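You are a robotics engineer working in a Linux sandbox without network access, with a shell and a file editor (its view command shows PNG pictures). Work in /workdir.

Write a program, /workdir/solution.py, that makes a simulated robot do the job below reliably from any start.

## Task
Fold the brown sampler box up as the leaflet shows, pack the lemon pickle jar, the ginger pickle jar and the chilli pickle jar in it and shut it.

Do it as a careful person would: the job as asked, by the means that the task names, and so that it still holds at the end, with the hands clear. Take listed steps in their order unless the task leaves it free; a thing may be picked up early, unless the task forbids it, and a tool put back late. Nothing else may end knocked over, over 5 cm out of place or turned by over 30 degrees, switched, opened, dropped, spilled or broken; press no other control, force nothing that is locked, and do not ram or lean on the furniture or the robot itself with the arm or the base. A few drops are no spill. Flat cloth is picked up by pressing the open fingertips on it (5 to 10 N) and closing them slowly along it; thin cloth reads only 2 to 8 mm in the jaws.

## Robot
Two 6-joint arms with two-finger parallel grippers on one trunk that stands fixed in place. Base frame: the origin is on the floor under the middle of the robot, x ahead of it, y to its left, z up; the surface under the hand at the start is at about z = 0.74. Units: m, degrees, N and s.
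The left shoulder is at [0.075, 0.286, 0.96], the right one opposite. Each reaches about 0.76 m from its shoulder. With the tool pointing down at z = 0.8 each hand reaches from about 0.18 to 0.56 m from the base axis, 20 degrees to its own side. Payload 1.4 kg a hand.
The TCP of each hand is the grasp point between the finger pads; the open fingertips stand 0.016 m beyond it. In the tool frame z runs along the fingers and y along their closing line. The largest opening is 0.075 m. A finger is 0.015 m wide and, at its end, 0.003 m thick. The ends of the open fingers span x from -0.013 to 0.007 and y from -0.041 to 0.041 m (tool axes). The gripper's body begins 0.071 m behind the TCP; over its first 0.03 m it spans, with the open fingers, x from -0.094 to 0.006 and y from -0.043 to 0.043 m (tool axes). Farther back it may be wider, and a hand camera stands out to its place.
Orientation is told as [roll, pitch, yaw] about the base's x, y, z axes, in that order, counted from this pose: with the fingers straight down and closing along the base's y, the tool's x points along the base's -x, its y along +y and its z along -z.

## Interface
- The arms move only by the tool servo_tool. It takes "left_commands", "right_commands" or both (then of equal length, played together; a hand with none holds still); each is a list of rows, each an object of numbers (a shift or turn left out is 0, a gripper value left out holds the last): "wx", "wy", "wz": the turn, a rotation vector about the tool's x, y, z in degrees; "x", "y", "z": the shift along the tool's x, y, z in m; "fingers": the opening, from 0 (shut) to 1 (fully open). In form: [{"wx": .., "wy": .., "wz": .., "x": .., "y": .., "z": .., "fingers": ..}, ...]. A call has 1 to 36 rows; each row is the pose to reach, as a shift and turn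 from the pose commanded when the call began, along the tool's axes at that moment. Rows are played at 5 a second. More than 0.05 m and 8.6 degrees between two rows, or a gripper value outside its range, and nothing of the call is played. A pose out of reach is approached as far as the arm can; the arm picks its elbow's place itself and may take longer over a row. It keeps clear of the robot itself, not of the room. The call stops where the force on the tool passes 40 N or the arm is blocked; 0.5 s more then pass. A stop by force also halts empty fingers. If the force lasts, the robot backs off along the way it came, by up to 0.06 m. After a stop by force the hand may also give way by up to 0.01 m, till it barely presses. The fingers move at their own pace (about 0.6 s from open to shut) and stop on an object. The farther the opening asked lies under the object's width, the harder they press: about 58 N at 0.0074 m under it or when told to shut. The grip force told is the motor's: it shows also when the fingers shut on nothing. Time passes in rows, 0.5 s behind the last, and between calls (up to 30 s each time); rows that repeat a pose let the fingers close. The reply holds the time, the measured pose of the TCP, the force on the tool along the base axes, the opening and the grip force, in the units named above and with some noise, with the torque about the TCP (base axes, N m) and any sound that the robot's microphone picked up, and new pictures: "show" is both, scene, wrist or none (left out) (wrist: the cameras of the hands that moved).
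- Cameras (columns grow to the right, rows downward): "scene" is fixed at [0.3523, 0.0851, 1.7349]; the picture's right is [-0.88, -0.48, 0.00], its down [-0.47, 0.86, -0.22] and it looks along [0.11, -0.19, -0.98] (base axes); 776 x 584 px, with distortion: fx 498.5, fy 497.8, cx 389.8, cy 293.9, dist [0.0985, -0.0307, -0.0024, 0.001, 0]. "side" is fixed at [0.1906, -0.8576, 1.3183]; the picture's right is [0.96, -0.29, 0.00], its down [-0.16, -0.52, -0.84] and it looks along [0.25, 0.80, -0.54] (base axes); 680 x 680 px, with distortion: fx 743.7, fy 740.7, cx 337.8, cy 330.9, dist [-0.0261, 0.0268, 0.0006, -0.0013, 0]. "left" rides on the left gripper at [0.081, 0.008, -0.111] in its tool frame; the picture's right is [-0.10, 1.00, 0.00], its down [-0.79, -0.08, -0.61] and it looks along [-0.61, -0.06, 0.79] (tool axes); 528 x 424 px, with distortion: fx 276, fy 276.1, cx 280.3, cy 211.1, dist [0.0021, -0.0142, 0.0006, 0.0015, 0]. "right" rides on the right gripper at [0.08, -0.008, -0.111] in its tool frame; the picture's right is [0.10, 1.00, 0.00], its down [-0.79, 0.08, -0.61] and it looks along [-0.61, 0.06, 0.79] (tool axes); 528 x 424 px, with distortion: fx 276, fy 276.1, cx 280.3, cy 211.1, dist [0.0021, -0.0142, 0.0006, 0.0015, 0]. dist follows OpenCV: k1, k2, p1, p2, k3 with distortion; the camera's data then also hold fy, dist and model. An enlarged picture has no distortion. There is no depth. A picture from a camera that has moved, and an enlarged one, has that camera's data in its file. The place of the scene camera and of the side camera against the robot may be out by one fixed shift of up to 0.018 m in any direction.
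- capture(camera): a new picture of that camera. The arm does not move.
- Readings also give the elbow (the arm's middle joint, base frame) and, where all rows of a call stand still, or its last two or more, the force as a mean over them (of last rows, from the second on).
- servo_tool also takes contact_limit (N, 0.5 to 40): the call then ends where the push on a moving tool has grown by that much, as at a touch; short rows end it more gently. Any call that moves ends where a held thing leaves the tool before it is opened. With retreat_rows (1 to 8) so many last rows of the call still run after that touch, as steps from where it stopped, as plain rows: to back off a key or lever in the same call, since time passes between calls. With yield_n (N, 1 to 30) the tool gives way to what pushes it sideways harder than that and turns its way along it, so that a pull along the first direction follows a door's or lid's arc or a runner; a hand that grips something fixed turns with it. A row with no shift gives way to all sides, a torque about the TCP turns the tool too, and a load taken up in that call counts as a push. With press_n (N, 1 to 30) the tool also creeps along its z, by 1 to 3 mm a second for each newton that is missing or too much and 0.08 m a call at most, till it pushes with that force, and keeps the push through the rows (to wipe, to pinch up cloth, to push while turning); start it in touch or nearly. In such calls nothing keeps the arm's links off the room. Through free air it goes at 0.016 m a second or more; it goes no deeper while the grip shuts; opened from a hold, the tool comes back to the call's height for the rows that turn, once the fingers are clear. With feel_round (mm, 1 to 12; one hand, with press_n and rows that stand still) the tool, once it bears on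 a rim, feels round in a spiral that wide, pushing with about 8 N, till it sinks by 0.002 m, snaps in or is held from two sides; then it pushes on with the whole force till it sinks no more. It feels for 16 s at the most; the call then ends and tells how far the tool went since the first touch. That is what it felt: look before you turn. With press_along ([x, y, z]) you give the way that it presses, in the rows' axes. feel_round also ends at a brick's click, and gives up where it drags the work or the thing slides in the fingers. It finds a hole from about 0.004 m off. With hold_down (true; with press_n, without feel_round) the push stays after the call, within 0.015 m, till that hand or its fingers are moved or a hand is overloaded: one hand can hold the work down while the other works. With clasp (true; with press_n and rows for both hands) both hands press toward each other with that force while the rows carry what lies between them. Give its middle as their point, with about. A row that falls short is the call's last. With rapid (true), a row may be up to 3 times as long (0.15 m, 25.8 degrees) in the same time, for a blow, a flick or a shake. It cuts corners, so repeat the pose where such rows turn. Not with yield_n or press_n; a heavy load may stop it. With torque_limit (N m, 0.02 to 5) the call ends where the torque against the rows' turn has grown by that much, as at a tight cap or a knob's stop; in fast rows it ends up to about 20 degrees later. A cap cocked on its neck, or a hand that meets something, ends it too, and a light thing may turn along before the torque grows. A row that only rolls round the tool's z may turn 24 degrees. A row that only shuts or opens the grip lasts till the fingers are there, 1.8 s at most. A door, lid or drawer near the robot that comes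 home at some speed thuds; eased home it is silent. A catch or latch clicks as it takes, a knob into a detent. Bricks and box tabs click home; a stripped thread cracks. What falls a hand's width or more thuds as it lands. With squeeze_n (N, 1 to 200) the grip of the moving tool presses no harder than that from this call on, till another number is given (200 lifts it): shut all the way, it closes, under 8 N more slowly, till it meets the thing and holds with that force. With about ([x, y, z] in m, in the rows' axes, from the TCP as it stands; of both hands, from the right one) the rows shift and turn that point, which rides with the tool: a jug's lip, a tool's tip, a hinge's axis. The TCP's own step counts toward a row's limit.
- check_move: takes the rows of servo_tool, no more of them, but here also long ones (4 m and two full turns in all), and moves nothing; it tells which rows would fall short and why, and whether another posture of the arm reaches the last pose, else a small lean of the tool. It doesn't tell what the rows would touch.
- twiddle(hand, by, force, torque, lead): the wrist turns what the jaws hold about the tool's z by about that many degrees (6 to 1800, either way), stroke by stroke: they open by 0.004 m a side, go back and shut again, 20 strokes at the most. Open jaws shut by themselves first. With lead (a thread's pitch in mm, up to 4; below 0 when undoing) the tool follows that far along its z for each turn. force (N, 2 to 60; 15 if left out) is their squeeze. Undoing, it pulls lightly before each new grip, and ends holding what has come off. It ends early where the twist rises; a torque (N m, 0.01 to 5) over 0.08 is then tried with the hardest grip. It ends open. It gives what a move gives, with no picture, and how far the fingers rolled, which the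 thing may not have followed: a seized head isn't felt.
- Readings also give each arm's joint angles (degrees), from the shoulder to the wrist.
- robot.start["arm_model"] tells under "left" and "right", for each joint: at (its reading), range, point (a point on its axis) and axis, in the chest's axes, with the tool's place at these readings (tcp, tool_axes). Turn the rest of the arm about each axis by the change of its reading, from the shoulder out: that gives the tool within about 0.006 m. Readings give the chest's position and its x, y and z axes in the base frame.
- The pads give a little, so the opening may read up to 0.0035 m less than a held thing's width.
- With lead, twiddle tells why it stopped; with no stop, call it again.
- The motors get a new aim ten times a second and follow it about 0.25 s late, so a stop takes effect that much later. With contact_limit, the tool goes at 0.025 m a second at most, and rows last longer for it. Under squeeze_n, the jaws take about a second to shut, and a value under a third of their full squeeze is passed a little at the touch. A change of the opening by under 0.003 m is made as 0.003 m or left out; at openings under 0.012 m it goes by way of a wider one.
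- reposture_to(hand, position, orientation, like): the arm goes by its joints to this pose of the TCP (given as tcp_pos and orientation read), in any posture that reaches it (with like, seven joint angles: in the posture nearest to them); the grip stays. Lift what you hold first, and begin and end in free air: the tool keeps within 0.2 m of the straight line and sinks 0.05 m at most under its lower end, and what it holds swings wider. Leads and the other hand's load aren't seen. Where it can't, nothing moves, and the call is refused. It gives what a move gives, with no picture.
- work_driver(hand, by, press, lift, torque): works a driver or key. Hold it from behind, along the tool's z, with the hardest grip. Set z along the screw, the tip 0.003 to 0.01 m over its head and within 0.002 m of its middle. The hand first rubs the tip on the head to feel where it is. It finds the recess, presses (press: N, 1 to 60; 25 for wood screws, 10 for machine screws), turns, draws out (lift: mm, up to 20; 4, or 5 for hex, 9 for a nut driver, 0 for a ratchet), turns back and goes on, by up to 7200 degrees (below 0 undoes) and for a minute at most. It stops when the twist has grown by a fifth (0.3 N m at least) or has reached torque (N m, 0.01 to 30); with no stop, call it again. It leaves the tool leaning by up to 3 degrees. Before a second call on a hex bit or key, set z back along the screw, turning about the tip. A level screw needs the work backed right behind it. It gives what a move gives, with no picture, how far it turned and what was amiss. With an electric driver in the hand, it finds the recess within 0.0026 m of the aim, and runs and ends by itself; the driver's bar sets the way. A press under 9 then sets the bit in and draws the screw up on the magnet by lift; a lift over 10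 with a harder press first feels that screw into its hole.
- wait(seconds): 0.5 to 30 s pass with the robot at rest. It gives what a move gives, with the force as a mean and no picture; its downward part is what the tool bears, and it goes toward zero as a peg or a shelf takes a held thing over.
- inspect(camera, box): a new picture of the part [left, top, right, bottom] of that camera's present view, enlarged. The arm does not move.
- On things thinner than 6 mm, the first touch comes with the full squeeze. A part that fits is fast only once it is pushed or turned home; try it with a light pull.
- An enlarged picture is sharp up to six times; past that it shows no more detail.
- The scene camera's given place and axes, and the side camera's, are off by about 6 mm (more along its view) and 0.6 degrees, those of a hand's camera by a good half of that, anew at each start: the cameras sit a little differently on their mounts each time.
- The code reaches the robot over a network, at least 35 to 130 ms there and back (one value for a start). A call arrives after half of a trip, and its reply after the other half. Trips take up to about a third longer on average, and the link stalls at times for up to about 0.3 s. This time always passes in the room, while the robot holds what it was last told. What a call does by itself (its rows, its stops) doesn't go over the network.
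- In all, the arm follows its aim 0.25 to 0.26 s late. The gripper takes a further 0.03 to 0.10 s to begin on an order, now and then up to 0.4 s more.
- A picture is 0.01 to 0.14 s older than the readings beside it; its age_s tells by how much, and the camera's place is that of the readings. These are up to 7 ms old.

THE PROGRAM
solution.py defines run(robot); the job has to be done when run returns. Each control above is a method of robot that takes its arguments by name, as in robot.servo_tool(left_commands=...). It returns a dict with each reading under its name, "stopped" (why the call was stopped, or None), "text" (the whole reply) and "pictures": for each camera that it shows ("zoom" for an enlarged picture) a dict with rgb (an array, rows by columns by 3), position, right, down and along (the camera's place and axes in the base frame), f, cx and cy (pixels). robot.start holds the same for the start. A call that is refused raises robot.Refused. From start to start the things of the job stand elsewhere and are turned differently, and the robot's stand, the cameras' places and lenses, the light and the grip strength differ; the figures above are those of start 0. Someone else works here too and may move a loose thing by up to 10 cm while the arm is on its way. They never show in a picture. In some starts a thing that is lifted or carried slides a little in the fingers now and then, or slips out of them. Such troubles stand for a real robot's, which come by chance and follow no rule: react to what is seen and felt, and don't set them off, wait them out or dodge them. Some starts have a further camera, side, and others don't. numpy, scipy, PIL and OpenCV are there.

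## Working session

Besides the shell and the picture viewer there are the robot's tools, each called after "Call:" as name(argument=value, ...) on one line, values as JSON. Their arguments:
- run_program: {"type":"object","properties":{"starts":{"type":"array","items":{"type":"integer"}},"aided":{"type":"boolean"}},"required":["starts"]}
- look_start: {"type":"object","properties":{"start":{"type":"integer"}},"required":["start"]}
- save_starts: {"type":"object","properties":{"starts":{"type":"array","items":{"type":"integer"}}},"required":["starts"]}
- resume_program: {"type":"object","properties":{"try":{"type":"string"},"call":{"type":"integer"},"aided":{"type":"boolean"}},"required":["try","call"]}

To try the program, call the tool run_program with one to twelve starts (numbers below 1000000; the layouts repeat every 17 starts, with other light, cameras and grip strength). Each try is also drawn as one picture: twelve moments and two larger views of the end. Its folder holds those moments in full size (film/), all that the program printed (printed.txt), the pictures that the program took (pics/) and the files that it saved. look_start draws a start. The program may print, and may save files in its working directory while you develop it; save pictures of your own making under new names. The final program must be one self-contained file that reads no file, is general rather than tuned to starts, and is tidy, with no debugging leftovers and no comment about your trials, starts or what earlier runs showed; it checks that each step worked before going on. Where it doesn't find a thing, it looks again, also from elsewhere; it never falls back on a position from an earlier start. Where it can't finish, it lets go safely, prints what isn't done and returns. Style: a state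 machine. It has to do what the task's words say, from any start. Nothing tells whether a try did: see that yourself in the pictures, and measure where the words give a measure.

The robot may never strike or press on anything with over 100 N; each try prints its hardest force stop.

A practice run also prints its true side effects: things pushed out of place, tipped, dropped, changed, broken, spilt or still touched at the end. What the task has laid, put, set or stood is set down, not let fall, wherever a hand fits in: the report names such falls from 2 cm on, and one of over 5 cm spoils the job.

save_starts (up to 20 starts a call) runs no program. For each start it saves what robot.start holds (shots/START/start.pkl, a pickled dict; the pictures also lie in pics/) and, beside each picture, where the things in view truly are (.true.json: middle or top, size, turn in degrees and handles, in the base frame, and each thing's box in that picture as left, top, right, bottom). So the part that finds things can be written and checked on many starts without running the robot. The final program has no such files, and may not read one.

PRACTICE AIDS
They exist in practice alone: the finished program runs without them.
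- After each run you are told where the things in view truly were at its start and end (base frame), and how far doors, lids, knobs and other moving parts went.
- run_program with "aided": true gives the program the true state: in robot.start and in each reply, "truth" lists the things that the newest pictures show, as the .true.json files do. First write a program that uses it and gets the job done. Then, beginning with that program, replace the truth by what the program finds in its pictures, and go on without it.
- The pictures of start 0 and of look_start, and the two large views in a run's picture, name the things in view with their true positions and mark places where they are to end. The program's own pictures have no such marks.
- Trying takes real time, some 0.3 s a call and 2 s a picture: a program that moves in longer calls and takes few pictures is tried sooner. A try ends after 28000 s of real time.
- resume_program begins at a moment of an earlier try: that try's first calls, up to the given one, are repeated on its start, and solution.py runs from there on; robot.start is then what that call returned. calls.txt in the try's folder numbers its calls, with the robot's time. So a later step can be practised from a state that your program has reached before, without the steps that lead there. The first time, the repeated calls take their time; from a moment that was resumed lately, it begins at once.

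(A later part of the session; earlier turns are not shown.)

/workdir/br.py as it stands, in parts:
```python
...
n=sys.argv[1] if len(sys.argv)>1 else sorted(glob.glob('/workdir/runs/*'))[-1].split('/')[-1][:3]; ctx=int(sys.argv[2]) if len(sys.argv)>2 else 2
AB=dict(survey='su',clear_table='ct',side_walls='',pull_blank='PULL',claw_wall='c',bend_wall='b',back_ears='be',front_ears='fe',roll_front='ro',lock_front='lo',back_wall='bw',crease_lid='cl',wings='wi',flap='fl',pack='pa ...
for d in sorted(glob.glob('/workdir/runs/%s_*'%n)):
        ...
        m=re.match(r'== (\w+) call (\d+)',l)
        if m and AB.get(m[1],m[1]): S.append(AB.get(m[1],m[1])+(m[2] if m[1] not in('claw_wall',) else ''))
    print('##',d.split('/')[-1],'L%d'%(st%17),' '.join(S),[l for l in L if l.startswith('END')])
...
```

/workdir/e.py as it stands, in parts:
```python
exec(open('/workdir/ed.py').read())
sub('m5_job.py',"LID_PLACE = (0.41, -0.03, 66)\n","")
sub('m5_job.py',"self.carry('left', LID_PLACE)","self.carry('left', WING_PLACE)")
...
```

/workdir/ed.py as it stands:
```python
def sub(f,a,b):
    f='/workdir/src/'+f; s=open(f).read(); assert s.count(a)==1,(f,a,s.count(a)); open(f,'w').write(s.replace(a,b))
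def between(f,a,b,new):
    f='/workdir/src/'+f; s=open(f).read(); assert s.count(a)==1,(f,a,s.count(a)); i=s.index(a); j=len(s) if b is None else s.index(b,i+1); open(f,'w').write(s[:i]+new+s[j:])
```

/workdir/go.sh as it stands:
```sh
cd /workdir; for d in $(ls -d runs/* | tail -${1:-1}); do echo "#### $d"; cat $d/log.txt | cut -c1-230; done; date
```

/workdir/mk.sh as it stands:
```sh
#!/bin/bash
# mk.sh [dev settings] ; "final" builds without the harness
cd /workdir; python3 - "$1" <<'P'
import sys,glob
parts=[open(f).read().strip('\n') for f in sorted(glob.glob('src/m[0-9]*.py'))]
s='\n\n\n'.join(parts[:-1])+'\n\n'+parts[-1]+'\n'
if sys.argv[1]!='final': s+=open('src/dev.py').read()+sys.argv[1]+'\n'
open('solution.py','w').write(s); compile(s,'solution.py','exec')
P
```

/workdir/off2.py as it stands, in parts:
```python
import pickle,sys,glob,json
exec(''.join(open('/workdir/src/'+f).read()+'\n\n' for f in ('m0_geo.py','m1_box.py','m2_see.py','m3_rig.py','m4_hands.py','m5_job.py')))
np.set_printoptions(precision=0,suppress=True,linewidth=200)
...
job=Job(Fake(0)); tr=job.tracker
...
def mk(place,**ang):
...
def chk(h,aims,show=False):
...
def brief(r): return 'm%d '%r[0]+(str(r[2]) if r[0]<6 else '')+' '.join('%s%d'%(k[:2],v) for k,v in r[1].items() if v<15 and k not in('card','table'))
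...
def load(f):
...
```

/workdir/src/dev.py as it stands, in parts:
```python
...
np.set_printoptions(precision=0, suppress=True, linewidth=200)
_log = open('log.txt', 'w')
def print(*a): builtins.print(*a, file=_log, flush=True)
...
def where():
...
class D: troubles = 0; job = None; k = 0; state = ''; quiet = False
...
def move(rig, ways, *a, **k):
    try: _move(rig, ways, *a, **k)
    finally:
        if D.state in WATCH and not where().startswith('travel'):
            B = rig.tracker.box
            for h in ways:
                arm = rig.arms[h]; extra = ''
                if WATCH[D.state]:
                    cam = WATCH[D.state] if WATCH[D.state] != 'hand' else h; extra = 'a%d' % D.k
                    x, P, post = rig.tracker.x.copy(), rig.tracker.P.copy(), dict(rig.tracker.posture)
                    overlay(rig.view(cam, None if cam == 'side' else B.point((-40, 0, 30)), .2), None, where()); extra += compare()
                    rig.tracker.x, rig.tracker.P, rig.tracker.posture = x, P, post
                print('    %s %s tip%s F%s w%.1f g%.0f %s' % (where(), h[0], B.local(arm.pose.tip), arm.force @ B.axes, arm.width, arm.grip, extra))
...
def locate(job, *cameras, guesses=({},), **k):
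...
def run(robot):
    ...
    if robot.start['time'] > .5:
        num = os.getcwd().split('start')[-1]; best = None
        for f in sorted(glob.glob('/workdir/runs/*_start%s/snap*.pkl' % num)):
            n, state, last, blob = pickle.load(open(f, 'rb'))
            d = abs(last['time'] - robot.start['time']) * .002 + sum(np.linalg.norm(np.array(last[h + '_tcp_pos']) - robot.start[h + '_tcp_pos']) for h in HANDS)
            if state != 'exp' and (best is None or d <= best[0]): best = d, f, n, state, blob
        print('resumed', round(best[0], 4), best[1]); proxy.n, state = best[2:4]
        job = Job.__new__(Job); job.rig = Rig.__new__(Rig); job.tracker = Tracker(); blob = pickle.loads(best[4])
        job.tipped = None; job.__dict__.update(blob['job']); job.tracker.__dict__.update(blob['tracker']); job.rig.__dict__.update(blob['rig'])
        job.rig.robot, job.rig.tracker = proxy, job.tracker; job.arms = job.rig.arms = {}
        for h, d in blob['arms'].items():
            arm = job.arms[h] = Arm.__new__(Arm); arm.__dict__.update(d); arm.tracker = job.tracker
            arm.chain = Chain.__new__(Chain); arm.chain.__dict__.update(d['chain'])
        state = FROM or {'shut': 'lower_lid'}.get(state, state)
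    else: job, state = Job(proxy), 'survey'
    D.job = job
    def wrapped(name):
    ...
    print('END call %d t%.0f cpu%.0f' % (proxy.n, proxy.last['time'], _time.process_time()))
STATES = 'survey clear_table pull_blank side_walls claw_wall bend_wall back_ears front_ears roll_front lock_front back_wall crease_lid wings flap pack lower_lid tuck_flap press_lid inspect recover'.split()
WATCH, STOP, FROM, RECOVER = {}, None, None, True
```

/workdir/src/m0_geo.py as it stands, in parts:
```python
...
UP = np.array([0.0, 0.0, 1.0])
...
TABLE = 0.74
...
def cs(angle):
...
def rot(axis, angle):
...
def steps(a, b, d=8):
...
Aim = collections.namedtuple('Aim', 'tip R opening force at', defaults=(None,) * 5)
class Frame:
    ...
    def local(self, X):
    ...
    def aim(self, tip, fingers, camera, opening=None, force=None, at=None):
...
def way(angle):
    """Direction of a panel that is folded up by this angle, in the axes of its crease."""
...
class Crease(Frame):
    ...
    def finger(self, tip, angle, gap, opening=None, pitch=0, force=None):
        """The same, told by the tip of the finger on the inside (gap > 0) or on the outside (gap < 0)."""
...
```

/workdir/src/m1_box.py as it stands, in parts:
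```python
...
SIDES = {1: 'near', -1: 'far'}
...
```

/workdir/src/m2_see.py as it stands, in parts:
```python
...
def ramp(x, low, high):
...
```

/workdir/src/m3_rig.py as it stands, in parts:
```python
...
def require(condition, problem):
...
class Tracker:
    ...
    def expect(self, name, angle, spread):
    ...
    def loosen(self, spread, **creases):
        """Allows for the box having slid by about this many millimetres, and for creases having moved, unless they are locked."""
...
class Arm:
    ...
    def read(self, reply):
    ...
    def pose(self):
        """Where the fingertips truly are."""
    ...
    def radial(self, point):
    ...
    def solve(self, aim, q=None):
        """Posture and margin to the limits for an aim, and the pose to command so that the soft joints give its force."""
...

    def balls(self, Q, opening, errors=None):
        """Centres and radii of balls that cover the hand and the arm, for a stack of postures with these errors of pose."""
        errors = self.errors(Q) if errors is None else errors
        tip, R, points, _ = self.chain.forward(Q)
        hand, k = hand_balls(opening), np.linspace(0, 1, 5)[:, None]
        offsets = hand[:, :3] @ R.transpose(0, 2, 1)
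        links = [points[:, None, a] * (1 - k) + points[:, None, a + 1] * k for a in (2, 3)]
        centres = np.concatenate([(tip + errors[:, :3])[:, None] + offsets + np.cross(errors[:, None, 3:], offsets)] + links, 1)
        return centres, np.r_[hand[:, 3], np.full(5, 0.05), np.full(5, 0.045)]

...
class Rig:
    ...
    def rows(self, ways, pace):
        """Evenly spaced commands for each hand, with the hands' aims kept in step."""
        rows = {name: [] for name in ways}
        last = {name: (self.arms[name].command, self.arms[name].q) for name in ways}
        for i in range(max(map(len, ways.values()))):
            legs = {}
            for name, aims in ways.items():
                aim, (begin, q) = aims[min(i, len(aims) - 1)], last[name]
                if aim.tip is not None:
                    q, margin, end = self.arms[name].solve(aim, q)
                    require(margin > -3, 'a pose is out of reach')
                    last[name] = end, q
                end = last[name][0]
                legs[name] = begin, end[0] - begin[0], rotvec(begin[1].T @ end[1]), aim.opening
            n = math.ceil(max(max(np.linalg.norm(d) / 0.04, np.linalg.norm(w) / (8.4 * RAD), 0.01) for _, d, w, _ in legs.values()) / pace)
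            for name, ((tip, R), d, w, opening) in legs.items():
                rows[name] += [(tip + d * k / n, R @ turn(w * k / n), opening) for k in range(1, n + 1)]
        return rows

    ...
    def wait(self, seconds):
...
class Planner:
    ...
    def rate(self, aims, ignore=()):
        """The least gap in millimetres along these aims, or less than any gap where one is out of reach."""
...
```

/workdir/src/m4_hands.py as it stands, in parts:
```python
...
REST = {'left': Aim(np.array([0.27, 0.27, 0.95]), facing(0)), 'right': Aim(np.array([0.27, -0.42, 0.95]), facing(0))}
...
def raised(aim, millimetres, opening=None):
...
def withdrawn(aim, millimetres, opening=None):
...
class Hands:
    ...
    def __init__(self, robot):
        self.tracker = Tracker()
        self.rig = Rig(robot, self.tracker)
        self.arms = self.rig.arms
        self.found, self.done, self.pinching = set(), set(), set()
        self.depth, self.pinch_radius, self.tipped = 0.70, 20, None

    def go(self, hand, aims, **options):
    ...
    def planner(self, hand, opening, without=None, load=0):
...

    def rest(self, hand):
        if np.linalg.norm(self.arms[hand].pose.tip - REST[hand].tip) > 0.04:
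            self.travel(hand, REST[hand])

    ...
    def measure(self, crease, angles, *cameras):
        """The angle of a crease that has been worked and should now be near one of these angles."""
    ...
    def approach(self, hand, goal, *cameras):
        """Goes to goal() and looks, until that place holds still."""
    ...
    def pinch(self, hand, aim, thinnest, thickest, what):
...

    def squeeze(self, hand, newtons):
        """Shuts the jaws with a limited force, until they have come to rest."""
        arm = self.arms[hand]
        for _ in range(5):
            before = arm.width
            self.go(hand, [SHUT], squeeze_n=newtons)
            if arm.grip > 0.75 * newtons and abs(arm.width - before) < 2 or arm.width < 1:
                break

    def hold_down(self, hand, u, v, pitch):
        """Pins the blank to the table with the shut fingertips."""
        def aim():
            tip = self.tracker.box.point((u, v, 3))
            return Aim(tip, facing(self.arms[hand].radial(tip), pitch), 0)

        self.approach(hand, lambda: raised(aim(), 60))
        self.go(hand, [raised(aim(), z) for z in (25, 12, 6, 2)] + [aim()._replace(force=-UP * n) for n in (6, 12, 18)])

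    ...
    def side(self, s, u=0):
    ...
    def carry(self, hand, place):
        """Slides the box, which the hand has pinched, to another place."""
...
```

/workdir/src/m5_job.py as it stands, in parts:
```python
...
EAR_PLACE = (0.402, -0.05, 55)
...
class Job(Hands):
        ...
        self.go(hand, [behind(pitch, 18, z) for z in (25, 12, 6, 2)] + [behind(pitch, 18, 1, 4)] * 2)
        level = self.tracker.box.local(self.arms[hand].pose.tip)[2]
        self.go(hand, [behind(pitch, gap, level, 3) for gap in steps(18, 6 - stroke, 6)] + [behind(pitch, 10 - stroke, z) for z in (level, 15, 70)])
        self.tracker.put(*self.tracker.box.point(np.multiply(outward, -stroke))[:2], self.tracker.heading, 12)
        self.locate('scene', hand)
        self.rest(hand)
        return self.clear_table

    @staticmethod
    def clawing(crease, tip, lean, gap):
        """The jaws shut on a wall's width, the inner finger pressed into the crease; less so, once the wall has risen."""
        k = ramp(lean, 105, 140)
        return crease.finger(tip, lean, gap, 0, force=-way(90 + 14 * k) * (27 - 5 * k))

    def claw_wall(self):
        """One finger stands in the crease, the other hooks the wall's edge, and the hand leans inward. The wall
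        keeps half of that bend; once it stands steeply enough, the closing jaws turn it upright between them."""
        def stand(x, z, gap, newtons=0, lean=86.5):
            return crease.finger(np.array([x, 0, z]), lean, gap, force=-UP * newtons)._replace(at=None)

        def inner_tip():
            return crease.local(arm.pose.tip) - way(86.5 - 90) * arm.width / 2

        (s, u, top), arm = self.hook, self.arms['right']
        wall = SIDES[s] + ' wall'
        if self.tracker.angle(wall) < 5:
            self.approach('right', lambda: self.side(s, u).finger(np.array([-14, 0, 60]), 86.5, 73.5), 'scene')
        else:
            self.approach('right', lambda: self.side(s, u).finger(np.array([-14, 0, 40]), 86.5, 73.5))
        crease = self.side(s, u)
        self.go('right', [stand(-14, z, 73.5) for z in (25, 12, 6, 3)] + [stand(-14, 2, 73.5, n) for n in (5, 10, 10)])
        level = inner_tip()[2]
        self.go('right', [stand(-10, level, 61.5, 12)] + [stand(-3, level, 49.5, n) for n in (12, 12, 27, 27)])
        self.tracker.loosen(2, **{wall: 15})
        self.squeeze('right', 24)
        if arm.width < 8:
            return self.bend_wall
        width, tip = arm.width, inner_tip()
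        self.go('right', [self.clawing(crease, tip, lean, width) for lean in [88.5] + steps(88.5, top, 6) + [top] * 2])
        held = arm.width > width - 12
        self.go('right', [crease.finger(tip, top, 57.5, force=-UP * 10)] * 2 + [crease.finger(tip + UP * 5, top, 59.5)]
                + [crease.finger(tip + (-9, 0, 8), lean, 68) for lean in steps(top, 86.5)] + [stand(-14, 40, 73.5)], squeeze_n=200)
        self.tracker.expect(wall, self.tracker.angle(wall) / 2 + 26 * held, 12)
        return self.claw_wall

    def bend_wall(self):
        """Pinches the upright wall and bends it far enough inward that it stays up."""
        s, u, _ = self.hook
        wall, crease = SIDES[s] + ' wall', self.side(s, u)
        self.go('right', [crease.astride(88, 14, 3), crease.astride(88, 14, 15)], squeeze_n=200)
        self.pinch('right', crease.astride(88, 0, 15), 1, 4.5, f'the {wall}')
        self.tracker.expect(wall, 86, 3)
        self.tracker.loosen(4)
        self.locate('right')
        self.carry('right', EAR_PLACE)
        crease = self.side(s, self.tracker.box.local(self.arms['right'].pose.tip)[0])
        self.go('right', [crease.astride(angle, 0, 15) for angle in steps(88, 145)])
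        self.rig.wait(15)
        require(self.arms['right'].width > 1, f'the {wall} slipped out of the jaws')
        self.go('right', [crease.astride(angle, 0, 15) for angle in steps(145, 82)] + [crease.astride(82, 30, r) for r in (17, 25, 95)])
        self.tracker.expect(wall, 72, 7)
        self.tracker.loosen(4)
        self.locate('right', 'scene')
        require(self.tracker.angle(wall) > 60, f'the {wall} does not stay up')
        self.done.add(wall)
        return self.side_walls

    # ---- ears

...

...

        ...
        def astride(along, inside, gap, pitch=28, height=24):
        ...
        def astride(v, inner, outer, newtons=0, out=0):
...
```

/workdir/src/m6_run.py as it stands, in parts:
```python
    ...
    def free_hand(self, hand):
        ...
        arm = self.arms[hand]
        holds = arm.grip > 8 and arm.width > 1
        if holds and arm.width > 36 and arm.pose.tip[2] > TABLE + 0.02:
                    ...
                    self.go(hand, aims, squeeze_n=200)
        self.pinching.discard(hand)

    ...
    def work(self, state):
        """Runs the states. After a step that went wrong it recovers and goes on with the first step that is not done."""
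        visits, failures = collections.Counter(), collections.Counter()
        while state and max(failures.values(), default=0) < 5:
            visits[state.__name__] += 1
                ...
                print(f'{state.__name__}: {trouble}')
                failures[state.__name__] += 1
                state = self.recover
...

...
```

```bash
cd /workdir; for s in 22 31; do echo "### $s"; cat runs/099_start$s/log.txt | sed 's/head pan, tilt: \[[^]]*\]//' | grep -v '^   ! [a-z_<]*:[0-9]* *$' | cut -c1-190 | tail -n +12; done; ls runs/099_start22 | head -80 | tr '\n' ' '
```

```text
### 22
  a9 R approach<claw_wall:1427 0:6.8/0.80 Fwa=44-3 box(313 -97 46 t0)
== bend_wall call 38 t78 cpu10
  a10 R bend_wall:1452 0:2.0/0.63 15:2.1/0.63 Fwa=84+4 box(312 -99 46 t3) err(-8 10 0.4)
  a11 SR carry<bend_wall:1453 0:6.1/0.54 15:5.7/0.55 box(406 -59 54 t3) err(-6 8 0.4)
  a13 RS bend_wall:1461 0:21.9/0.69 Fwa=81-2 box(406 -59 55 t0)
== side_walls call 49 t107 cpu14
== claw_wall call 49 t107 cpu14
== claw_wall call 57 t128 cpu15
  a17 R approach<claw_wall:1427 0:5.8/0.79 Nwa=27-2
== claw_wall call 65 t143 cpu16
  a18 R approach<claw_wall:1427 0:5.3/0.77 Nwa=46-2 err(-8 5 -0.6)
   ! claw_wall:1437 the right forearm leant on something, up to 12 N | 
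   ! claw_wall:1439 the right forearm leant on something, up to 12 N | 
== claw_wall call 73 t162 cpu16
  a19 R approach<claw_wall:1427 0:6.4/0.78 Nwa=73-3 box(401 -64 53 t0)
   ! claw_wall:1437 the right forearm leant on something, up to 18 N | 
   ! claw_wall:1439 the right forearm leant on something, up to 21 N | 
== claw_wall call 81 t180 cpu17
  a20 R approach<claw_wall:1427 0:5.3/0.73 Nwa=78-3 box(397 -67 53 t0) err(-6 7 0.1)
   ! claw_wall:1437  | stopped in row 6 (right hand): the force on the tool passed its limit at 40 N
TROUBLE stopped in row 6 (right hand): the force on the tool passed its limit at 40 N (the readings are from after the stop); the commanded pose is now the measured one [('claw_wall', 1437),
  a21-23  Nwa=104-30 box(390 -62 53 t0) err(1 2 0.1)
claw_wall: stopped in row 6 (right hand): the force on the tool passed its limit at 40 N (the readings are from after the stop); the commanded pose is now the measured one
== recover call 91 t194 cpu17
  a24 S look_round:1933 0:0.0/0.00 15:0.0/0.00 0:0.0/0.00 0:0.0/0.00 0:0.0/0.00 0:0.0/0.00 bac=-19+19 Nwa=92-17 NFea=-10+11 box(319 -502 -5 t32) err(72 442 58.1)
TROUBLE the box is not to be seen [('recover', 1925), ('look_round', 1933), ('locate', 2038), ('locate', 1081), ('search', 1052)]
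  a25-27 
recover: the box is not to be seen
== recover call 100 t202 cpu20
  a28 S look_round:1933 0:0.0/0.00 15:0.0/0.00 0:0.0/0.00 0:0.0/0.00 0:0.0/0.00 0:0.0/0.00
TROUBLE the box is not to be seen [('recover', 1925), ('look_round', 1933), ('locate', 2038), ('locate', 1081), ('search', 1052)]
  a29-31 
recover: the box is not to be seen
== recover call 105 t202 cpu24
  a32 S look_round:1933 0:0.0/0.00 15:0.0/0.00 0:0.0/0.00 0:0.0/0.00 0:0.0/0.00 0:0.0/0.00
TROUBLE the box is not to be seen [('recover', 1925), ('look_round', 1933), ('locate', 2038), ('locate', 1081), ('search', 1052)]
  a33-35 
END call 110 t202 cpu27
### 31
   ! squeeze<claw_wall:1433  | stopped in row 1 (right hand): the force on the tool passed its limit at 40 N
TROUBLE stopped in row 1 (right hand): the force on the tool passed its limit at 40 N (the readings are from after the stop); the commanded pose is now the measured one [('claw_wall', 1433),
  a13-15 
claw_wall: stopped in row 1 (right hand): the force on the tool passed its limit at 40 N (the readings are from after the stop); the commanded pose is now the measured one
== recover call 42 t84 cpu14
== clear_table call 51 t100 cpu16
== side_walls call 52 t100 cpu17
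== claw_wall call 52 t100 cpu17
   ! claw_wall:1437  | stopped in row 5 (right hand): the force on the tool passed its limit at 40 N
TROUBLE stopped in row 5 (right hand): the force on the tool passed its limit at 40 N (the readings are from after the stop); the commanded pose is now the measured one [('claw_wall', 1437),
  a21-23  Nwa=44-22 box(377 -135 30 t0) err(7 -7 -0.1)
claw_wall: stopped in row 5 (right hand): the force on the tool passed its limit at 40 N (the readings are from after the stop); the commanded pose is now the measured one
== recover call 62 t117 cpu18
  a24 S look_round:1933 0:17.0/0.83 Nwa=26-5 err(6 -3 -0.2)
== clear_table call 71 t133 cpu20
== side_walls call 72 t133 cpu21
== claw_wall call 72 t133 cpu21
== claw_wall call 80 t156 cpu21
  a29 R approach<claw_wall:1427 0:5.9/0.76 Nwa=45-2
   ! squeeze<claw_wall:1433  | stopped in row 1 (right hand): the force on the tool passed its limit at 40 N
TROUBLE stopped in row 1 (right hand): the force on the tool passed its limit at 40 N (the readings are from after the stop); the commanded pose is now the measured one [('claw_wall', 1433),
  a30-32  Nwa=49-6 box(370 -127 30 t0) err(11 -10 -0.4)
claw_wall: stopped in row 1 (right hand): the force on the tool passed its limit at 40 N (the readings are from after the stop); the commanded pose is now the measured one
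== recover call 88 t162 cpu22
  a33 S look_round:1933 0:15.9/0.82 Nwa=45-6 box(373 -130 29 t0) err(6 -3 0.2)
== clear_table call 97 t178 cpu24
== side_walls call 98 t178 cpu25
== claw_wall call 98 t178 cpu25
  a37 R approach<claw_wall:1427 0:5.8/0.76 Nwa=45-3
== claw_wall call 106 t201 cpu26
  a38 R approach<claw_wall:1427 0:5.8/0.77 Nwa=73-3 box(368 -131 28 t0)
   ! squeeze<claw_wall:1433  | stopped in row 1 (right hand): the force on the tool passed its limit at 40 N
TROUBLE stopped in row 1 (right hand): the force on the tool passed its limit at 40 N (the readings are from after the stop); the commanded pose is now the measured one [('claw_wall', 1433),
  a39-41  box(364 -123 29 t0) err(11 -11 -0.8)
END call 114 t207 cpu27
a000.png a001.png a002.png a003.png a004.png a005.png a006.png a007.png a008.png a009.png a010.png a011.png a012.png a013.png a014.png a015.png a016.png a017.png a018.png a019.png a020.png a021.png a022.png a023.png a024.png a025.png a026.png a027.png a028.png a029.png a030.png a031.png a032.png a033.png a034.png a035.png calls.txt film film.png log.txt pics printed.txt snap000.pkl snap014.pkl snap015.pkl snap024.pkl snap032.pkl snap038.pkl snap049.pkl snap057.pkl snap065.pkl snap073.pkl snap081.pkl snap091.pkl snap100.pkl snap105.pkl solution.py 
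```

```bash
cd /workdir; sed -n 27,46p runs/099_start31/calls.txt | cut -c1-250; ls runs/099_start31/; head -c 600 runs/099_start31/printed.txt
```

```text
27 59.2 s servo_tool
28 59.4 s inspect
29 59.5 s capture
30 63.6 s servo_tool
31 65.3 s servo_tool
32 71.0 s servo_tool
33 74.3 s servo_tool
34 77.8 s servo_tool
35 78.7 s servo_tool
36 78.8 s capture
37 81.2 s servo_tool
38 82.9 s servo_tool
39 83.8 s servo_tool
40 84.0 s inspect
41 84.2 s capture
42 84.4 s capture
43 85.7 s servo_tool
44 86.6 s servo_tool
45 87.7 s servo_tool
46 91.0 s servo_tool
a000.png
a001.png
a002.png
a003.png
a004.png
a005.png
a006.png
a007.png
a008.png
a009.png
a010.png
a011.png
a012.png
a013.png
a014.png
a015.png
a016.png
a017.png
a018.png
a019.png
a020.png
a021.png
a022.png
a023.png
a024.png
a025.png
a026.png
a027.png
a028.png
a029.png
a030.png
a031.png
a032.png
a033.png
a034.png
a035.png
a036.png
a037.png
a038.png
a039.png
a040.png
a041.png
calls.txt
film
film.png
log.txt
pics
printed.txt
snap000.pkl
snap014.pkl
snap025.pkl
snap026.pkl
snap034.pkl
snap042.pkl
snap051.pkl
snap052.pkl
snap062.pkl
snap071.pkl
snap072.pkl
snap080.pkl
snap088.pkl
snap097.pkl
snap098.pkl
snap106.pkl
solution.py
```

```bash
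cd /workdir; cat > t25.py <<'E'
exec(open('off2.py').read())
lay=pickle.load(open('lay.pkl','rb')); 
print(type(lay), list(lay)[:3], lay[0] if len(str(lay[0]))<900 else str(lay[0])[:900])
E
python3 t25.py
```

```text
<class 'dict'> [0, 1, 2] {'box': (0.341, -0.12, 58.0), 'jars': {'lemon': [0.472, 0.058], 'ginger': [0.641, -0.131], 'chilli': [0.616, 0.123]}}
```

```bash
cd /workdir; cat > t25.py <<'E'
exec(open('off2.py').read())
lay=pickle.load(open('lay.pkl','rb')); job.depth=.72
def best(place):
    mk(place); planner=job.planner('right',74); options=[]
    for top,u,s in itertools.product((145,135),(0,-25,25,-50,50),(-1,1)):
        crease=job.side(s,u)
        aims=[crease.finger(np.array([-14,0,z]),87,74) for z in (60,0)]+[job.clawing(crease,np.zeros(3),top+3,45)]
        options.append((min(25,planner.rate(aims,ignore=('table','card')))-(145-top),s,u,top))
    return max(options,key=lambda o:o[0])
for k in list(range(17))+['E1','E-1']:
    if isinstance(k,int): place=lay[k]['box']; r,s,u,top=best(place)
    else: place=EAR_PLACE; mk(place); s=int(k[1:]); u=0; r=top=0
    P=job.planner('right',40)
    print(k,place,round(r),s,u,top,[round(P.rate([job.side(s,u).astride(a,40,75),job.side(s,u).astride(a,40,20)],ignore=('table','card'))) for a in (45,55,62,70,80)])
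for s in (1,-1):
  mk(EAR_PLACE)
  for u in (-50,-25,0,25,50): print(s,u,[brief(chk('right',[job.side(s,u).astride(a,0,15)])) for a in (135,145,150)])
E
python3 t25.py
```

```text
0 (0.341, -0.12, 58.0) 25 -1 0 145 [-1000, -1000, -1000, 59, 66]
1 (0.375, -0.111, 41.0) 25 1 0 145 [-20, 10, 30, 43, 61]
2 (0.342, -0.08, 68.0) 25 -1 0 145 [-1000, -1000, -1000, -1000, 93]
3 (0.433, -0.123, 70.0) 15 1 -50 135 [-20, 22, 50, 75, 107]
4 (0.335, -0.209, 55.0) 25 1 25 145 [-37, -18, -5, 12, 34]
5 (0.308, -0.092, 46.0) 25 -1 0 145 [-1000, 45, 74, 90, 100]
6 (0.31, -0.193, 51.0) 23 1 50 145 [-35, -24, -11, 4, 26]
7 (0.395, -0.064, 16.0) 25 1 0 145 [-1000, -1000, -1000, -1000, 88]
8 (0.323, -0.123, 52.0) 25 -1 0 145 [-1000, -1000, 50, 65, 73]
9 (0.344, -0.137, 71.0) 25 1 0 145 [-56, -40, -18, 8, 37]
10 (0.443, 0.019, 50.0) 25 -1 -50 145 [-1000, -1000, -1000, -1000, -1000]
11 (0.409, -0.085, 50.0) 25 1 -25 145 [-17, 14, 36, 56, 77]
12 (0.327, -0.128, 35.0) 25 -1 0 145 [-42, 6, 34, 59, 68]
13 (0.503, -0.16, 65.0) -1000 -1 0 145 [-1000, -1000, -1000, -1000, -1000]
14 (0.38, -0.14, 30.0) 25 1 0 145 [11, 32, 48, 59, 73]
15 (0.335, -0.186, 51.0) 25 1 25 145 [-28, -15, -2, 14, 35]
16 (0.338, -0.038, 52.0) 25 -1 0 145 [-1000, -1000, 93, 106, 114]
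E1 (0.402, -0.05, 55) 0 1 0 0 [-15, 17, 23, 41, 71]
E-1 (0.402, -0.05, 55) 0 -1 0 0 [-1000, -1000, -1000, -1000, -1000]
1 -50 ['m19 ', 'm6 ', 'm-2 [ 25.  79.  52.  90.  41. -49.]']
1 -25 ['m15 ', 'm1 [ 28.  79.  47.  87.  43. -42.]', 'm-10 [ 27.  87.  35.  98.  40. -47.]']
1 0 ['m9 ', 'm-12 [ 29.  92.  20. 100.  43. -40.]', 'm-99 [ 28. 101.   5. 111.  39. -45.]']
1 25 ['m-4 [ 32.  87.  22.  92.  49. -30.]', 'm-99 [ 30.  96.  10. 103.  42. -38.]', 'm-99 [ 29. 102.   1. 111.  38. -42.]']
1 50 ['m-99 [ 33.  84.  27.  87.  49. -28.]', 'm-99 [ 31.  86.  29.  91.  41. -35.]', 'm-99 [ 30.  87.  30.  93.  38. -38.]']
-1 -50 ['m44 ', 'm34 ', 'm29 ']
-1 -25 ['m44 ', 'm34 ', 'm29 ']
-1 0 ['m44 ', 'm34 ', 'm29 ']
-1 25 ['m44 ', 'm34 ', 'm28 ']
-1 50 ['m44 ', 'm34 ', 'm28 ']
```

```bash
cd /workdir; cat > /tmp/p.py <<'E'
exec(open('/workdir/ed.py').read())
sub('dev.py',"""    finally:
        if D.state in WATCH and""","""    finally:
        B = rig.tracker.box
        for h in ways:
            arm = rig.arms[h]
            builtins.print('%d %s %s tip%s F%s |%.0f| w%.1f g%.0f' % (rig.robot.n, where(), h[0], B.local(arm.pose.tip), arm.force @ B.axes, np.linalg.norm(arm.force), arm.width, arm.grip), file=_trace, flush=True)
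        if D.state in WATCH and""")
sub('dev.py',"_log = open('log.txt', 'w')","_log, _trace = open('log.txt', 'w'), open('trace.txt', 'w')")
sub('dev.py',"claw_wall bend_wall","claw_wall pinch_wall bend_wall")
sub('m3_rig.py','''    def balls(self, Q, opening, errors=None):''','''    def solve_leaning(self, aim, q):
        """The same, but with the fingers pointed a little outward if the pose is just out of reach."""
        for lean in (0, 3, 6, 9, 13, 0):
            found = self.solve(aim._replace(R=rot(rot(UP, self.radial(aim.tip))[:, 1], -lean) @ aim.R), q)
            if found[1] > -1:
                break
        return found

    def balls(self, Q, opening, errors=None):''')
sub('m3_rig.py',"q, margin, end = self.arms[name].solve(aim, q)","q, margin, end = self.arms[name].solve_leaning(aim, q)")
between('m5_job.py','''    @staticmethod
    def clawing(''','''    # ---- ears''','''    @staticmethod
    def clawing(crease, tip, lean, gap, newtons=0):
        """The jaws shut on a wall's width, the inner finger pressed into the crease; less so, once the wall has risen."""
        k = ramp(lean, 105, 140)
        return crease.finger(tip, lean, gap, gap - 8, force=-way(90 + 14 * k) * newtons * (1 - 0.2 * k))

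    def over_wall(self, x, z, gap, newtons=0):
        """The jaws upright across the chosen side wall, told by the inner fingertip."""
        return self.side(*self.hook[:2]).finger(np.array([x, 0, z]), 86.5, gap, force=-UP * newtons)._replace(at=None)

    def claw_wall(self):
        """One finger stands in the crease, the other hooks the wall's edge, and the hand leans inward.
        The wall keeps half of that bend, so that it takes a few strokes."""
        def inner_tip():
            return crease.local(arm.pose.tip) - way(86.5 - 90) * arm.width / 2

        (s, u, top), arm = self.hook, self.arms['right']
        wall = SIDES[s] + ' wall'
        self.approach('right', lambda: self.over_wall(-14, 45, 73.5), *['scene'] * (arm.pose.tip[2] > TABLE + 0.06))
        crease, angle = self.side(s, u), self.tracker.angle(wall)
        if angle > 36:
            return self.pinch_wall
        self.go('right', [self.over_wall(-14, z, 73.5) for z in (25, 12, 6, 3)] + [self.over_wall(-14, 2, 73.5, n) for n in (5, 10, 10)])
        level = inner_tip()[2]
        self.go('right', [self.over_wall(-10, level, 61.5, 12)] + [self.over_wall(-3, level, 49.5, n) for n in (12, 12, 20, 20, 20)])
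        newtons = 27
        self.go('right', [self.over_wall(-3, level, 49.5, newtons)] * 2)
        self.tracker.loosen(2, **{wall: 15})
        self.squeeze('right', 24)
        if arm.width < 8:
            return self.bend_wall
        width, tip = arm.width, inner_tip()
        self.go('right', [self.clawing(crease, tip, lean, width, newtons) for lean in [88.5] + steps(88.5, top, 6) + [top] * 2])
        self.go('right', [crease.finger(tip, top, 57.5, force=-UP * 10)] * 2 + [crease.finger(tip + UP * 5, top, 59.5)]
                + [crease.finger(tip + (-9, 0, 8), lean, 68) for lean in steps(top, 86.5)] + [self.over_wall(-14, 45, 73.5)], squeeze_n=200)
        self.measure(wall, (angle / 2 + 28, angle, 72), 'right')
        return self.claw_wall

    def pinch_wall(self):
        """The jaws rise with the edge of the steep wall while they close, which turns it upright between them."""
        self.go('right', [self.over_wall(*at) for at in ((-14, 20, 73.5), (-14, 6, 73.5), (-8, 5, 55))])
        self.go('right', [self.over_wall(*at) for at in ((-5, 5, 45), (-4, 12, 34), (-3, 16, 24), (-3, 18, 15), (-3, 18, 8))], pace=0.15)
        return self.bend_wall

    def bend_wall(self):
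        """Pinches the upright wall, brings the blank to its place, and bends the wall far enough inward that it stays up."""
        def astride(angle, opening, radius=15):
            return self.side(s, -40).astride(angle, opening, radius, 8)

        s, u, _ = self.hook
        wall, crease = SIDES[s] + ' wall', self.side(s, u)
        self.go('right', [crease.astride(88, 14, 15)._replace(tip=self.arms['right'].pose.tip), crease.astride(88, 14, 15)], squeeze_n=200)
        self.pinch('right', crease.astride(88, 0, 15), 1, 4.5, f'the {wall}')
        self.tracker.expect(wall, 86, 3)
        self.tracker.loosen(4)
        self.locate('right')
        self.carry('right', EAR_PLACE)
        self.go('right', [self.arms['right'].pose._replace(opening=30)] * 2 + [astride(86, 30)])
        self.pinch('right', astride(88, 0), 1, 4.5, f'the {wall}')
        self.go('right', [astride(angle, 0) for angle in steps(88, 145)])
        self.rig.wait(15)
        require(self.arms['right'].width > 1, f'the {wall} slipped out of the jaws')
        self.go('right', [astride(angle, 0) for angle in steps(145, 82)] + [astride(82, 30, radius) for radius in (17, 25, 85)])
        self.tracker.loosen(4)
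        require(self.measure(wall, (76, 45), 'right', 'scene') > 60, f'the {wall} does not stay up')
        self.done.add(wall)
        return self.side_walls

''')
E
python3 /tmp/p.py; sed -i "s/claw_wall='c',/claw_wall='c',pinch_wall='p',/; s/not in('claw_wall',)/not in('claw_wall','pinch_wall')/" br.py
./mk.sh "STOP='back_ears';RECOVER=False"
```

```text
(no output)
```

Call:
resume_program(try="099_start31", call=25, aided=true)

```text
start 31: the program ran to its end; ended at 55 s after 0 calls; force stops 0; side effects: none; picture: runs/100_start31/film.png
truly, at the start (base frame, m): brown sampler box middle [0.38, -0.14, 0.741], turned 120.0 degrees; lemon pickle jar middle [0.677, 0.054, 0.76], turned 36.0 degrees; brown sampler box inside top [0.378, -0.141, 0.743], turned 120.0 degrees; ginger pickle jar middle [0.641, -0.028, 0.76], turned 103.0 degrees; chilli pickle jar middle [0.518, 0.064, 0.76], turned -40.0 degrees; brown sampler box right front ear middle [0.424, 0.008, 0.741], turned to -0.0 degrees (shut 90.0, open 0.0); brown sampler box right side middle [0.326, -0.048, 0.741], turned to 0.0 degrees (shut 90.0, open 0.0); brown sampler box back wall middle [0.283, -0.196, 0.741], turned to -0.0 degrees (shut 90.0, open 0.0); brown sampler box right back ear middle [0.231, -0.103, 0.741], turned to 0.0 degrees (shut 90.0, open 0.0); brown sampler box left back ear middle [0.337, -0.287, 0.741], turned to 0.0 degrees (shut 90.0, open 0.0); brown sampler box lid middle [0.191, -0.249, 0.741], turned to 0.0 degrees (shut 90.0, open 0.0); brown sampler box right lid wing middle [0.141, -0.167, 0.741], turned to 0.0 degrees (shut 90.0, open 0.0); brown sampler box left side middle [0.433, -0.232, 0.741], turned to 0.0 degrees (shut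 90.0, open 0.0); brown sampler box front wall middle [0.476, -0.084, 0.741], turned to -0.0 degrees (shut 90.0, open 0.0); brown sampler box wall top middle [0.5, -0.07, 0.741], turned to -0.0 degrees (shut 90.0, open 0.0); brown sampler box inner wall middle [0.524, -0.057, 0.741], turned to 0.0 degrees (shut 90.0, open 0.0)
truly, at the end (base frame, m): brown sampler box middle [0.38, -0.14, 0.741], turned 120.0 degrees; lemon pickle jar middle [0.677, 0.054, 0.76], turned 36.0 degrees; brown sampler box inside top [0.378, -0.141, 0.743], turned 120.0 degrees; ginger pickle jar middle [0.641, -0.028, 0.76], turned 103.0 degrees; chilli pickle jar middle [0.535, 0.135, 0.76], turned -33.0 degrees; brown sampler box left lid wing middle [0.237, -0.333, 0.741], turned to 0.0 degrees (shut 90.0, open 0.0); leaflet middle [0.457, -0.458, 0.873], turned -141.0 degrees; brown sampler box left back ear middle [0.337, -0.287, 0.741], turned to 0.0 degrees (shut 90.0, open 0.0); brown sampler box lid middle [0.191, -0.249, 0.741], turned to 0.0 degrees (shut 90.0, open 0.0); brown sampler box back wall middle [0.283, -0.196, 0.741], turned to -0.0 degrees (shut 90.0, open 0.0); brown sampler box left side middle [0.433, -0.232, 0.741], turned to 0.0 degrees (shut 90.0, open 0.0); brown sampler box right lid wing middle [0.141, -0.167, 0.741], turned to 0.0 degrees (shut 90.0, open 0.0); brown sampler box right front ear middle [0.424, 0.008, 0.741], turned to -0.0 degrees (shut 90.0, open 0.0); brown sampler box right back ear middle [0.231, -0.103, 0.741], turned to 0.0 degrees (shut 90.0, open 0.0); brown sampler box right side middle [0.326, -0.048, 0.741], turned to 0.0 degrees (shut 90.0, open 0.0); brown sampler box left front ear middle [0.53, -0.175, 0.741], turned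 to -0.0 degrees (shut 90.0, open 0.0)
truly, parts that move: brown sampler box right front ear turns from 90 (shut) to 0 (open) degrees: -0 at the start, -0 to -0 on the way, -0 at the end; brown sampler box right side turns from 90 (shut) to 0 (open) degrees: 0 at the start, 0 to 0 on the way, 0 at the end; brown sampler box back wall turns from 90 (shut) to 0 (open) degrees: -0 at the start, -0 to -0 on the way, -0 at the end; brown sampler box right back ear turns from 90 (shut) to 0 (open) degrees: 0 at the start, 0 to 0 on the way, 0 at the end; brown sampler box left back ear turns from 90 (shut) to 0 (open) degrees: 0 at the start, 0 to 0 on the way, 0 at the end; brown sampler box lid turns from 90 (shut) to 0 (open) degrees: 0 at the start, 0 to 0 on the way, 0 at the end; brown sampler box right lid wing turns from 90 (shut) to 0 (open) degrees: 0 at the start, 0 to 0 on the way, 0 at the end; brown sampler box left side turns from 90 (shut) to 0 (open) degrees: 0 at the start, 0 to 0 on the way, 0 at the end
```

```bash
cd /workdir; ./go.sh; cat $(ls -d runs/* | tail -1)/trace.txt
```

```text
#### runs/100_start31
resumed 0.0004 /workdir/runs/099_start31/snap026.pkl
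== claw_wall call 26 t55 cpu1
Traceback (most recent call last):
  File "solution.py", line 2108, in run
    try: job.work(getattr(job, state))
         ~~~~~~~~^^^^^^^^^^^^^^^^^^^^^
  File "solution.py", line 1964, in work
    state = state()
  File "solution.py", line 2096, in state
    try: return method()
                ~~~~~~^^
  File "solution.py", line 1433, in claw_wall
    self.approach('right', lambda: self.over_wall(-14, 45, 73.5), *['scene'] * (arm.pose.tip[2] > TABLE + 0.06))
                                                                   ~~~~~~~~~~^~~~~~~~~~~~~~~~~~~~~~~~~~~~~~~~~~
TypeError: can't multiply sequence by non-int of type 'numpy.bool'

END call 26 t55 cpu1
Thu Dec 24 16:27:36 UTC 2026
```

```bash
cd /workdir; cat > /tmp/p.py <<'E'
exec(open('/workdir/ed.py').read())
sub('m5_job.py',"*['scene'] * (arm.pose.tip[2] > TABLE + 0.06))","*(['scene'] if self.tracker.angle(wall) < 15 else []))")
E
python3 /tmp/p.py; ./mk.sh "STOP='back_ears';RECOVER=False"
```

```text
(no output)
```

Call:
resume_program(try="099_start31", call=25, aided=true)

```text
start 31: the program ran to its end; ended at 86 s after 19 calls; force stops 1, the hardest at 40 N; side effects: sampler is still touched; picture: runs/101_start31/film.png
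truly, at the start (base frame, m): brown sampler box middle [0.38, -0.14, 0.741], turned 120.0 degrees; lemon pickle jar middle [0.677, 0.054, 0.76], turned 36.0 degrees; brown sampler box inside top [0.378, -0.141, 0.743], turned 120.0 degrees; ginger pickle jar middle [0.641, -0.028, 0.76], turned 103.0 degrees; chilli pickle jar middle [0.518, 0.064, 0.76], turned -40.0 degrees; brown sampler box right front ear middle [0.424, 0.008, 0.741], turned to -0.0 degrees (shut 90.0, open 0.0); brown sampler box right side middle [0.326, -0.048, 0.741], turned to 0.0 degrees (shut 90.0, open 0.0); brown sampler box back wall middle [0.283, -0.196, 0.741], turned to -0.0 degrees (shut 90.0, open 0.0); brown sampler box right back ear middle [0.231, -0.103, 0.741], turned to 0.0 degrees (shut 90.0, open 0.0); brown sampler box left back ear middle [0.337, -0.287, 0.741], turned to 0.0 degrees (shut 90.0, open 0.0); brown sampler box lid middle [0.191, -0.249, 0.741], turned to 0.0 degrees (shut 90.0, open 0.0); brown sampler box right lid wing middle [0.141, -0.167, 0.741], turned to 0.0 degrees (shut 90.0, open 0.0); brown sampler box left side middle [0.433, -0.232, 0.741], turned to 0.0 degrees (shut 90.0, open 0.0); brown sampler box front wall middle [0.476, -0.084, 0.741], turned to -0.0 degrees (shut 90.0, open 0.0); brown sampler box wall top middle [0.5, -0.07, 0.741], turned to -0.0 degrees (shut 90.0, open 0.0); brown sampler box inner wall middle [0.524, -0.057, 0.741], turned to 0.0 degrees (shut 90.0, open 0.0)
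truly, at the end (base frame, m): brown sampler box middle [0.378, -0.137, 0.741], turned 120.0 degrees; lemon pickle jar middle [0.677, 0.054, 0.76], turned 36.0 degrees; brown sampler box inside top [0.377, -0.138, 0.743], turned 120.0 degrees; ginger pickle jar middle [0.641, -0.028, 0.76], turned 103.0 degrees; chilli pickle jar middle [0.535, 0.135, 0.76], turned -33.0 degrees; brown sampler box right side middle [0.326, -0.048, 0.753], turned to 27.8 degrees (shut 90.0, open 0.0); brown sampler box right front ear middle [0.423, 0.009, 0.753], turned to 0.3 degrees (shut 90.0, open 0.0); brown sampler box right back ear middle [0.231, -0.104, 0.753], turned to 0.1 degrees (shut 90.0, open 0.0); brown sampler box front wall middle [0.474, -0.081, 0.742], turned to 0.6 degrees (shut 90.0, open 0.0); brown sampler box back wall middle [0.282, -0.193, 0.742], turned to 0.1 degrees (shut 90.0, open 0.0); brown sampler box wall top middle [0.498, -0.067, 0.742], turned to -0.0 degrees (shut 90.0, open 0.0); brown sampler box inner wall middle [0.522, -0.053, 0.742], turned to -0.0 degrees (shut 90.0, open 0.0); brown sampler box left side middle [0.432, -0.228, 0.742], turned to 0.0 degrees (shut 90.0, open 0.0); brown sampler box right lid wing middle [0.14, -0.165, 0.742], turned to 0.0 degrees (shut 90.0, open 0.0); brown sampler box left front ear middle [0.529, -0.172, 0.742], turned to 0.3 degrees (shut 90.0, open 0.0); brown sampler box left back ear middle [0.336, -0.284, 0.742], turned to 0.2 degrees (shut 90.0, open 0.0)
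truly, parts that move: brown sampler box right front ear turns from 90 (shut) to 0 (open) degrees: -0 at the start, -0 to 0.4 on the way, 0.3 at the end; brown sampler box right side turns from 90 (shut) to 0 (open) degrees: 0 at the start, 0 to 58.4 on the way, 27.8 at the end; brown sampler box back wall turns from 90 (shut) to 0 (open) degrees: -0 at the start, -0 to 0.2 on the way, 0.1 at the end; brown sampler box right back ear turns from 90 (shut) to 0 (open) degrees: 0 at the start, 0 to 0.1 on the way, 0.1 at the end; brown sampler box left back ear turns from 90 (shut) to 0 (open) degrees: 0 at the start, 0 to 0.2 on the way, 0.2 at the end; brown sampler box lid turns from 90 (shut) to 0 (open) degrees: 0 at the start, 0 to 0 on the way, 0 at the end; brown sampler box right lid wing turns from 90 (shut) to 0 (open) degrees: 0 at the start, 0 to 0 on the way, 0 at the end; brown sampler box left side turns from 90 (shut) to 0 (open) degrees: 0 at the start, 0 to 0 on the way, 0 at the end
```

```bash
cd /workdir; ./go.sh; cat $(ls -d runs/* | tail -1)/trace.txt
```

```text
#### runs/101_start31
resumed 0.0 /workdir/runs/100_start31/snap026.pkl
== claw_wall call 26 t55 cpu1
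  a0 SR approach<claw_wall:1433 0:5.3/0.51 15:6.5/0.58 box(380 -140 30 t0) err(5 -3 -0.2)
  a2 R claw_wall:1450 0:5.2/0.77 [Nwa 27] Nwa=27+0
== claw_wall call 36 t78 cpu3
   ! squeeze<claw_wall:1443 stopped in row 1 (right hand): the force on the tool passed its limit at 40 N
TROUBLE stopped in row 1 (right hand): the force on the tool passed its limit at 40 N (the readings are from after the stop); the commanded pose is now the measured one [('claw_wall', 1443), ('squeeze', 1124), ('go', 1024)]
  a4-6  box(378 -137 30 t0) err(7 -5 -0.3)
END call 45 t85 cpu3
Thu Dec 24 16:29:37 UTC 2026
27 travel<approach:1107 r tip[  0. 105.  44.] F[-4. -1.  1.] |4| w75.0 g0
30 claw_wall:1437 r tip[  1. 106.   3.] F[-2. -3. 16.] |16| w74.8 g0
31 claw_wall:1439 r tip[  2. 106.   2.] F[-3.  1. 17.] |17| w51.0 g8
32 claw_wall:1441 r tip[  2. 106.   2.] F[-2.  1. 24.] |24| w51.0 g7
33 squeeze<claw_wall:1443 r tip[  2. 106.   2.] F[-2.  2. 24.] |24| w49.4 g21
34 claw_wall:1447 r tip[ 1. 96. 21.] F[-5. -0. 20.] |21| w44.6 g20
35 claw_wall:1448 r tip[ -0. 105.  42.] F[ 0. -0. -2.] |2| w74.0 g0
37 travel<approach:1107 r tip[ -0. 105.  43.] F[ 1.  1. -0.] |1| w74.0 g0
39 claw_wall:1437 r tip[  0. 105.   3.] F[-2. -2. 14.] |14| w73.6 g0
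40 claw_wall:1439 r tip[  1. 105.   2.] F[ 2.  1. 17.] |17| w49.8 g2
41 claw_wall:1441 r tip[  1. 105.   2.] F[-3. -1. 25.] |25| w49.8 g1
42 squeeze<claw_wall:1443 r tip[ -0. 104.   4.] F[-0.  0.  3.] |3| w43.4 g0
```

```bash
cd /workdir; cat > /tmp/p.py <<'E'
exec(open('/workdir/ed.py').read())
between('m5_job.py','''        self.go('right', [self.over_wall(-10, level, 61.5, 12)]''','''        width, tip = arm.width, inner_tip()''','''        newtons, span = 27 - 5 * ramp(angle, 5, 25) - self.failures['claw_wall'], 49.5 * cs(angle)[0]
        self.go('right', [self.over_wall(-10, level, 61.5, 12)] + [self.over_wall(-3, level, 49.5, n) for n in (12, 12, newtons, newtons)])
        self.tracker.loosen(2, **{wall: 15})
        self.go('right', [Aim(opening=gap) for gap in steps(49.5, span - 10, 3.5) + [span - 10] for _ in range(3)], squeeze_n=24)
''')
sub('m4_hands.py',"self.found, self.done, self.pinching = set(), set(), set()","self.found, self.done, self.pinching, self.failures = set(), set(), set(), collections.Counter()")
between('m4_hands.py','''    def squeeze(self, hand, newtons):''','''    def hold_down(''','')
sub('m4_hands.py','''    def rest(self, hand):
        if np.linalg.norm(self.arms[hand].pose.tip - REST[hand].tip) > 0.04:
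''','''    def resting(self, hand):
        return np.linalg.norm(self.arms[hand].pose.tip - REST[hand].tip) < 0.04

    def rest(self, hand):
        if not self.resting(hand):
''')
between('m6_run.py','''        holds = arm.grip > 8''','''        self.pinching.discard(hand)''','''        if arm.grip > 8 and 38 < arm.width < 45 and arm.pose.tip[2] > TABLE + 0.02:
            with contextlib.suppress(Trouble):
                self.go(hand, [raised(arm.pose, 11 - (arm.pose.tip[2] - TABLE) * 1000)], contact_limit=12)
        pose = arm.pose._replace(opening=min(arm.width + 14, 75) if arm.width > 1 else 0)
        if not self.resting(hand):
            for aims in ([pose] * 3, [withdrawn(pose, 30)], [raised(withdrawn(pose, 30), 50)]):
                with contextlib.suppress(Trouble):
                    self.go(hand, aims, squeeze_n=200)
''')
sub('m6_run.py','''        visits, failures = collections.Counter(), collections.Counter()
        while state and max(failures.values(), default=0) < 5:''','''        visits = collections.Counter()
        while state and max(self.failures.values(), default=0) < 5:''')
sub('m6_run.py',"                failures[state","                self.failures[state")
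sub('dev.py',"job.tipped = None;","job.tipped = None; job.failures = collections.Counter();")
E
python3 /tmp/p.py; ./mk.sh "STOP='back_ears';RECOVER=False"; grep -n "SHUT\b" src/*.py
```

```text
src/m4_hands.py:4:SHUT = Aim(opening=0)
src/m4_hands.py:127:            self.go(hand, [SHUT])
```

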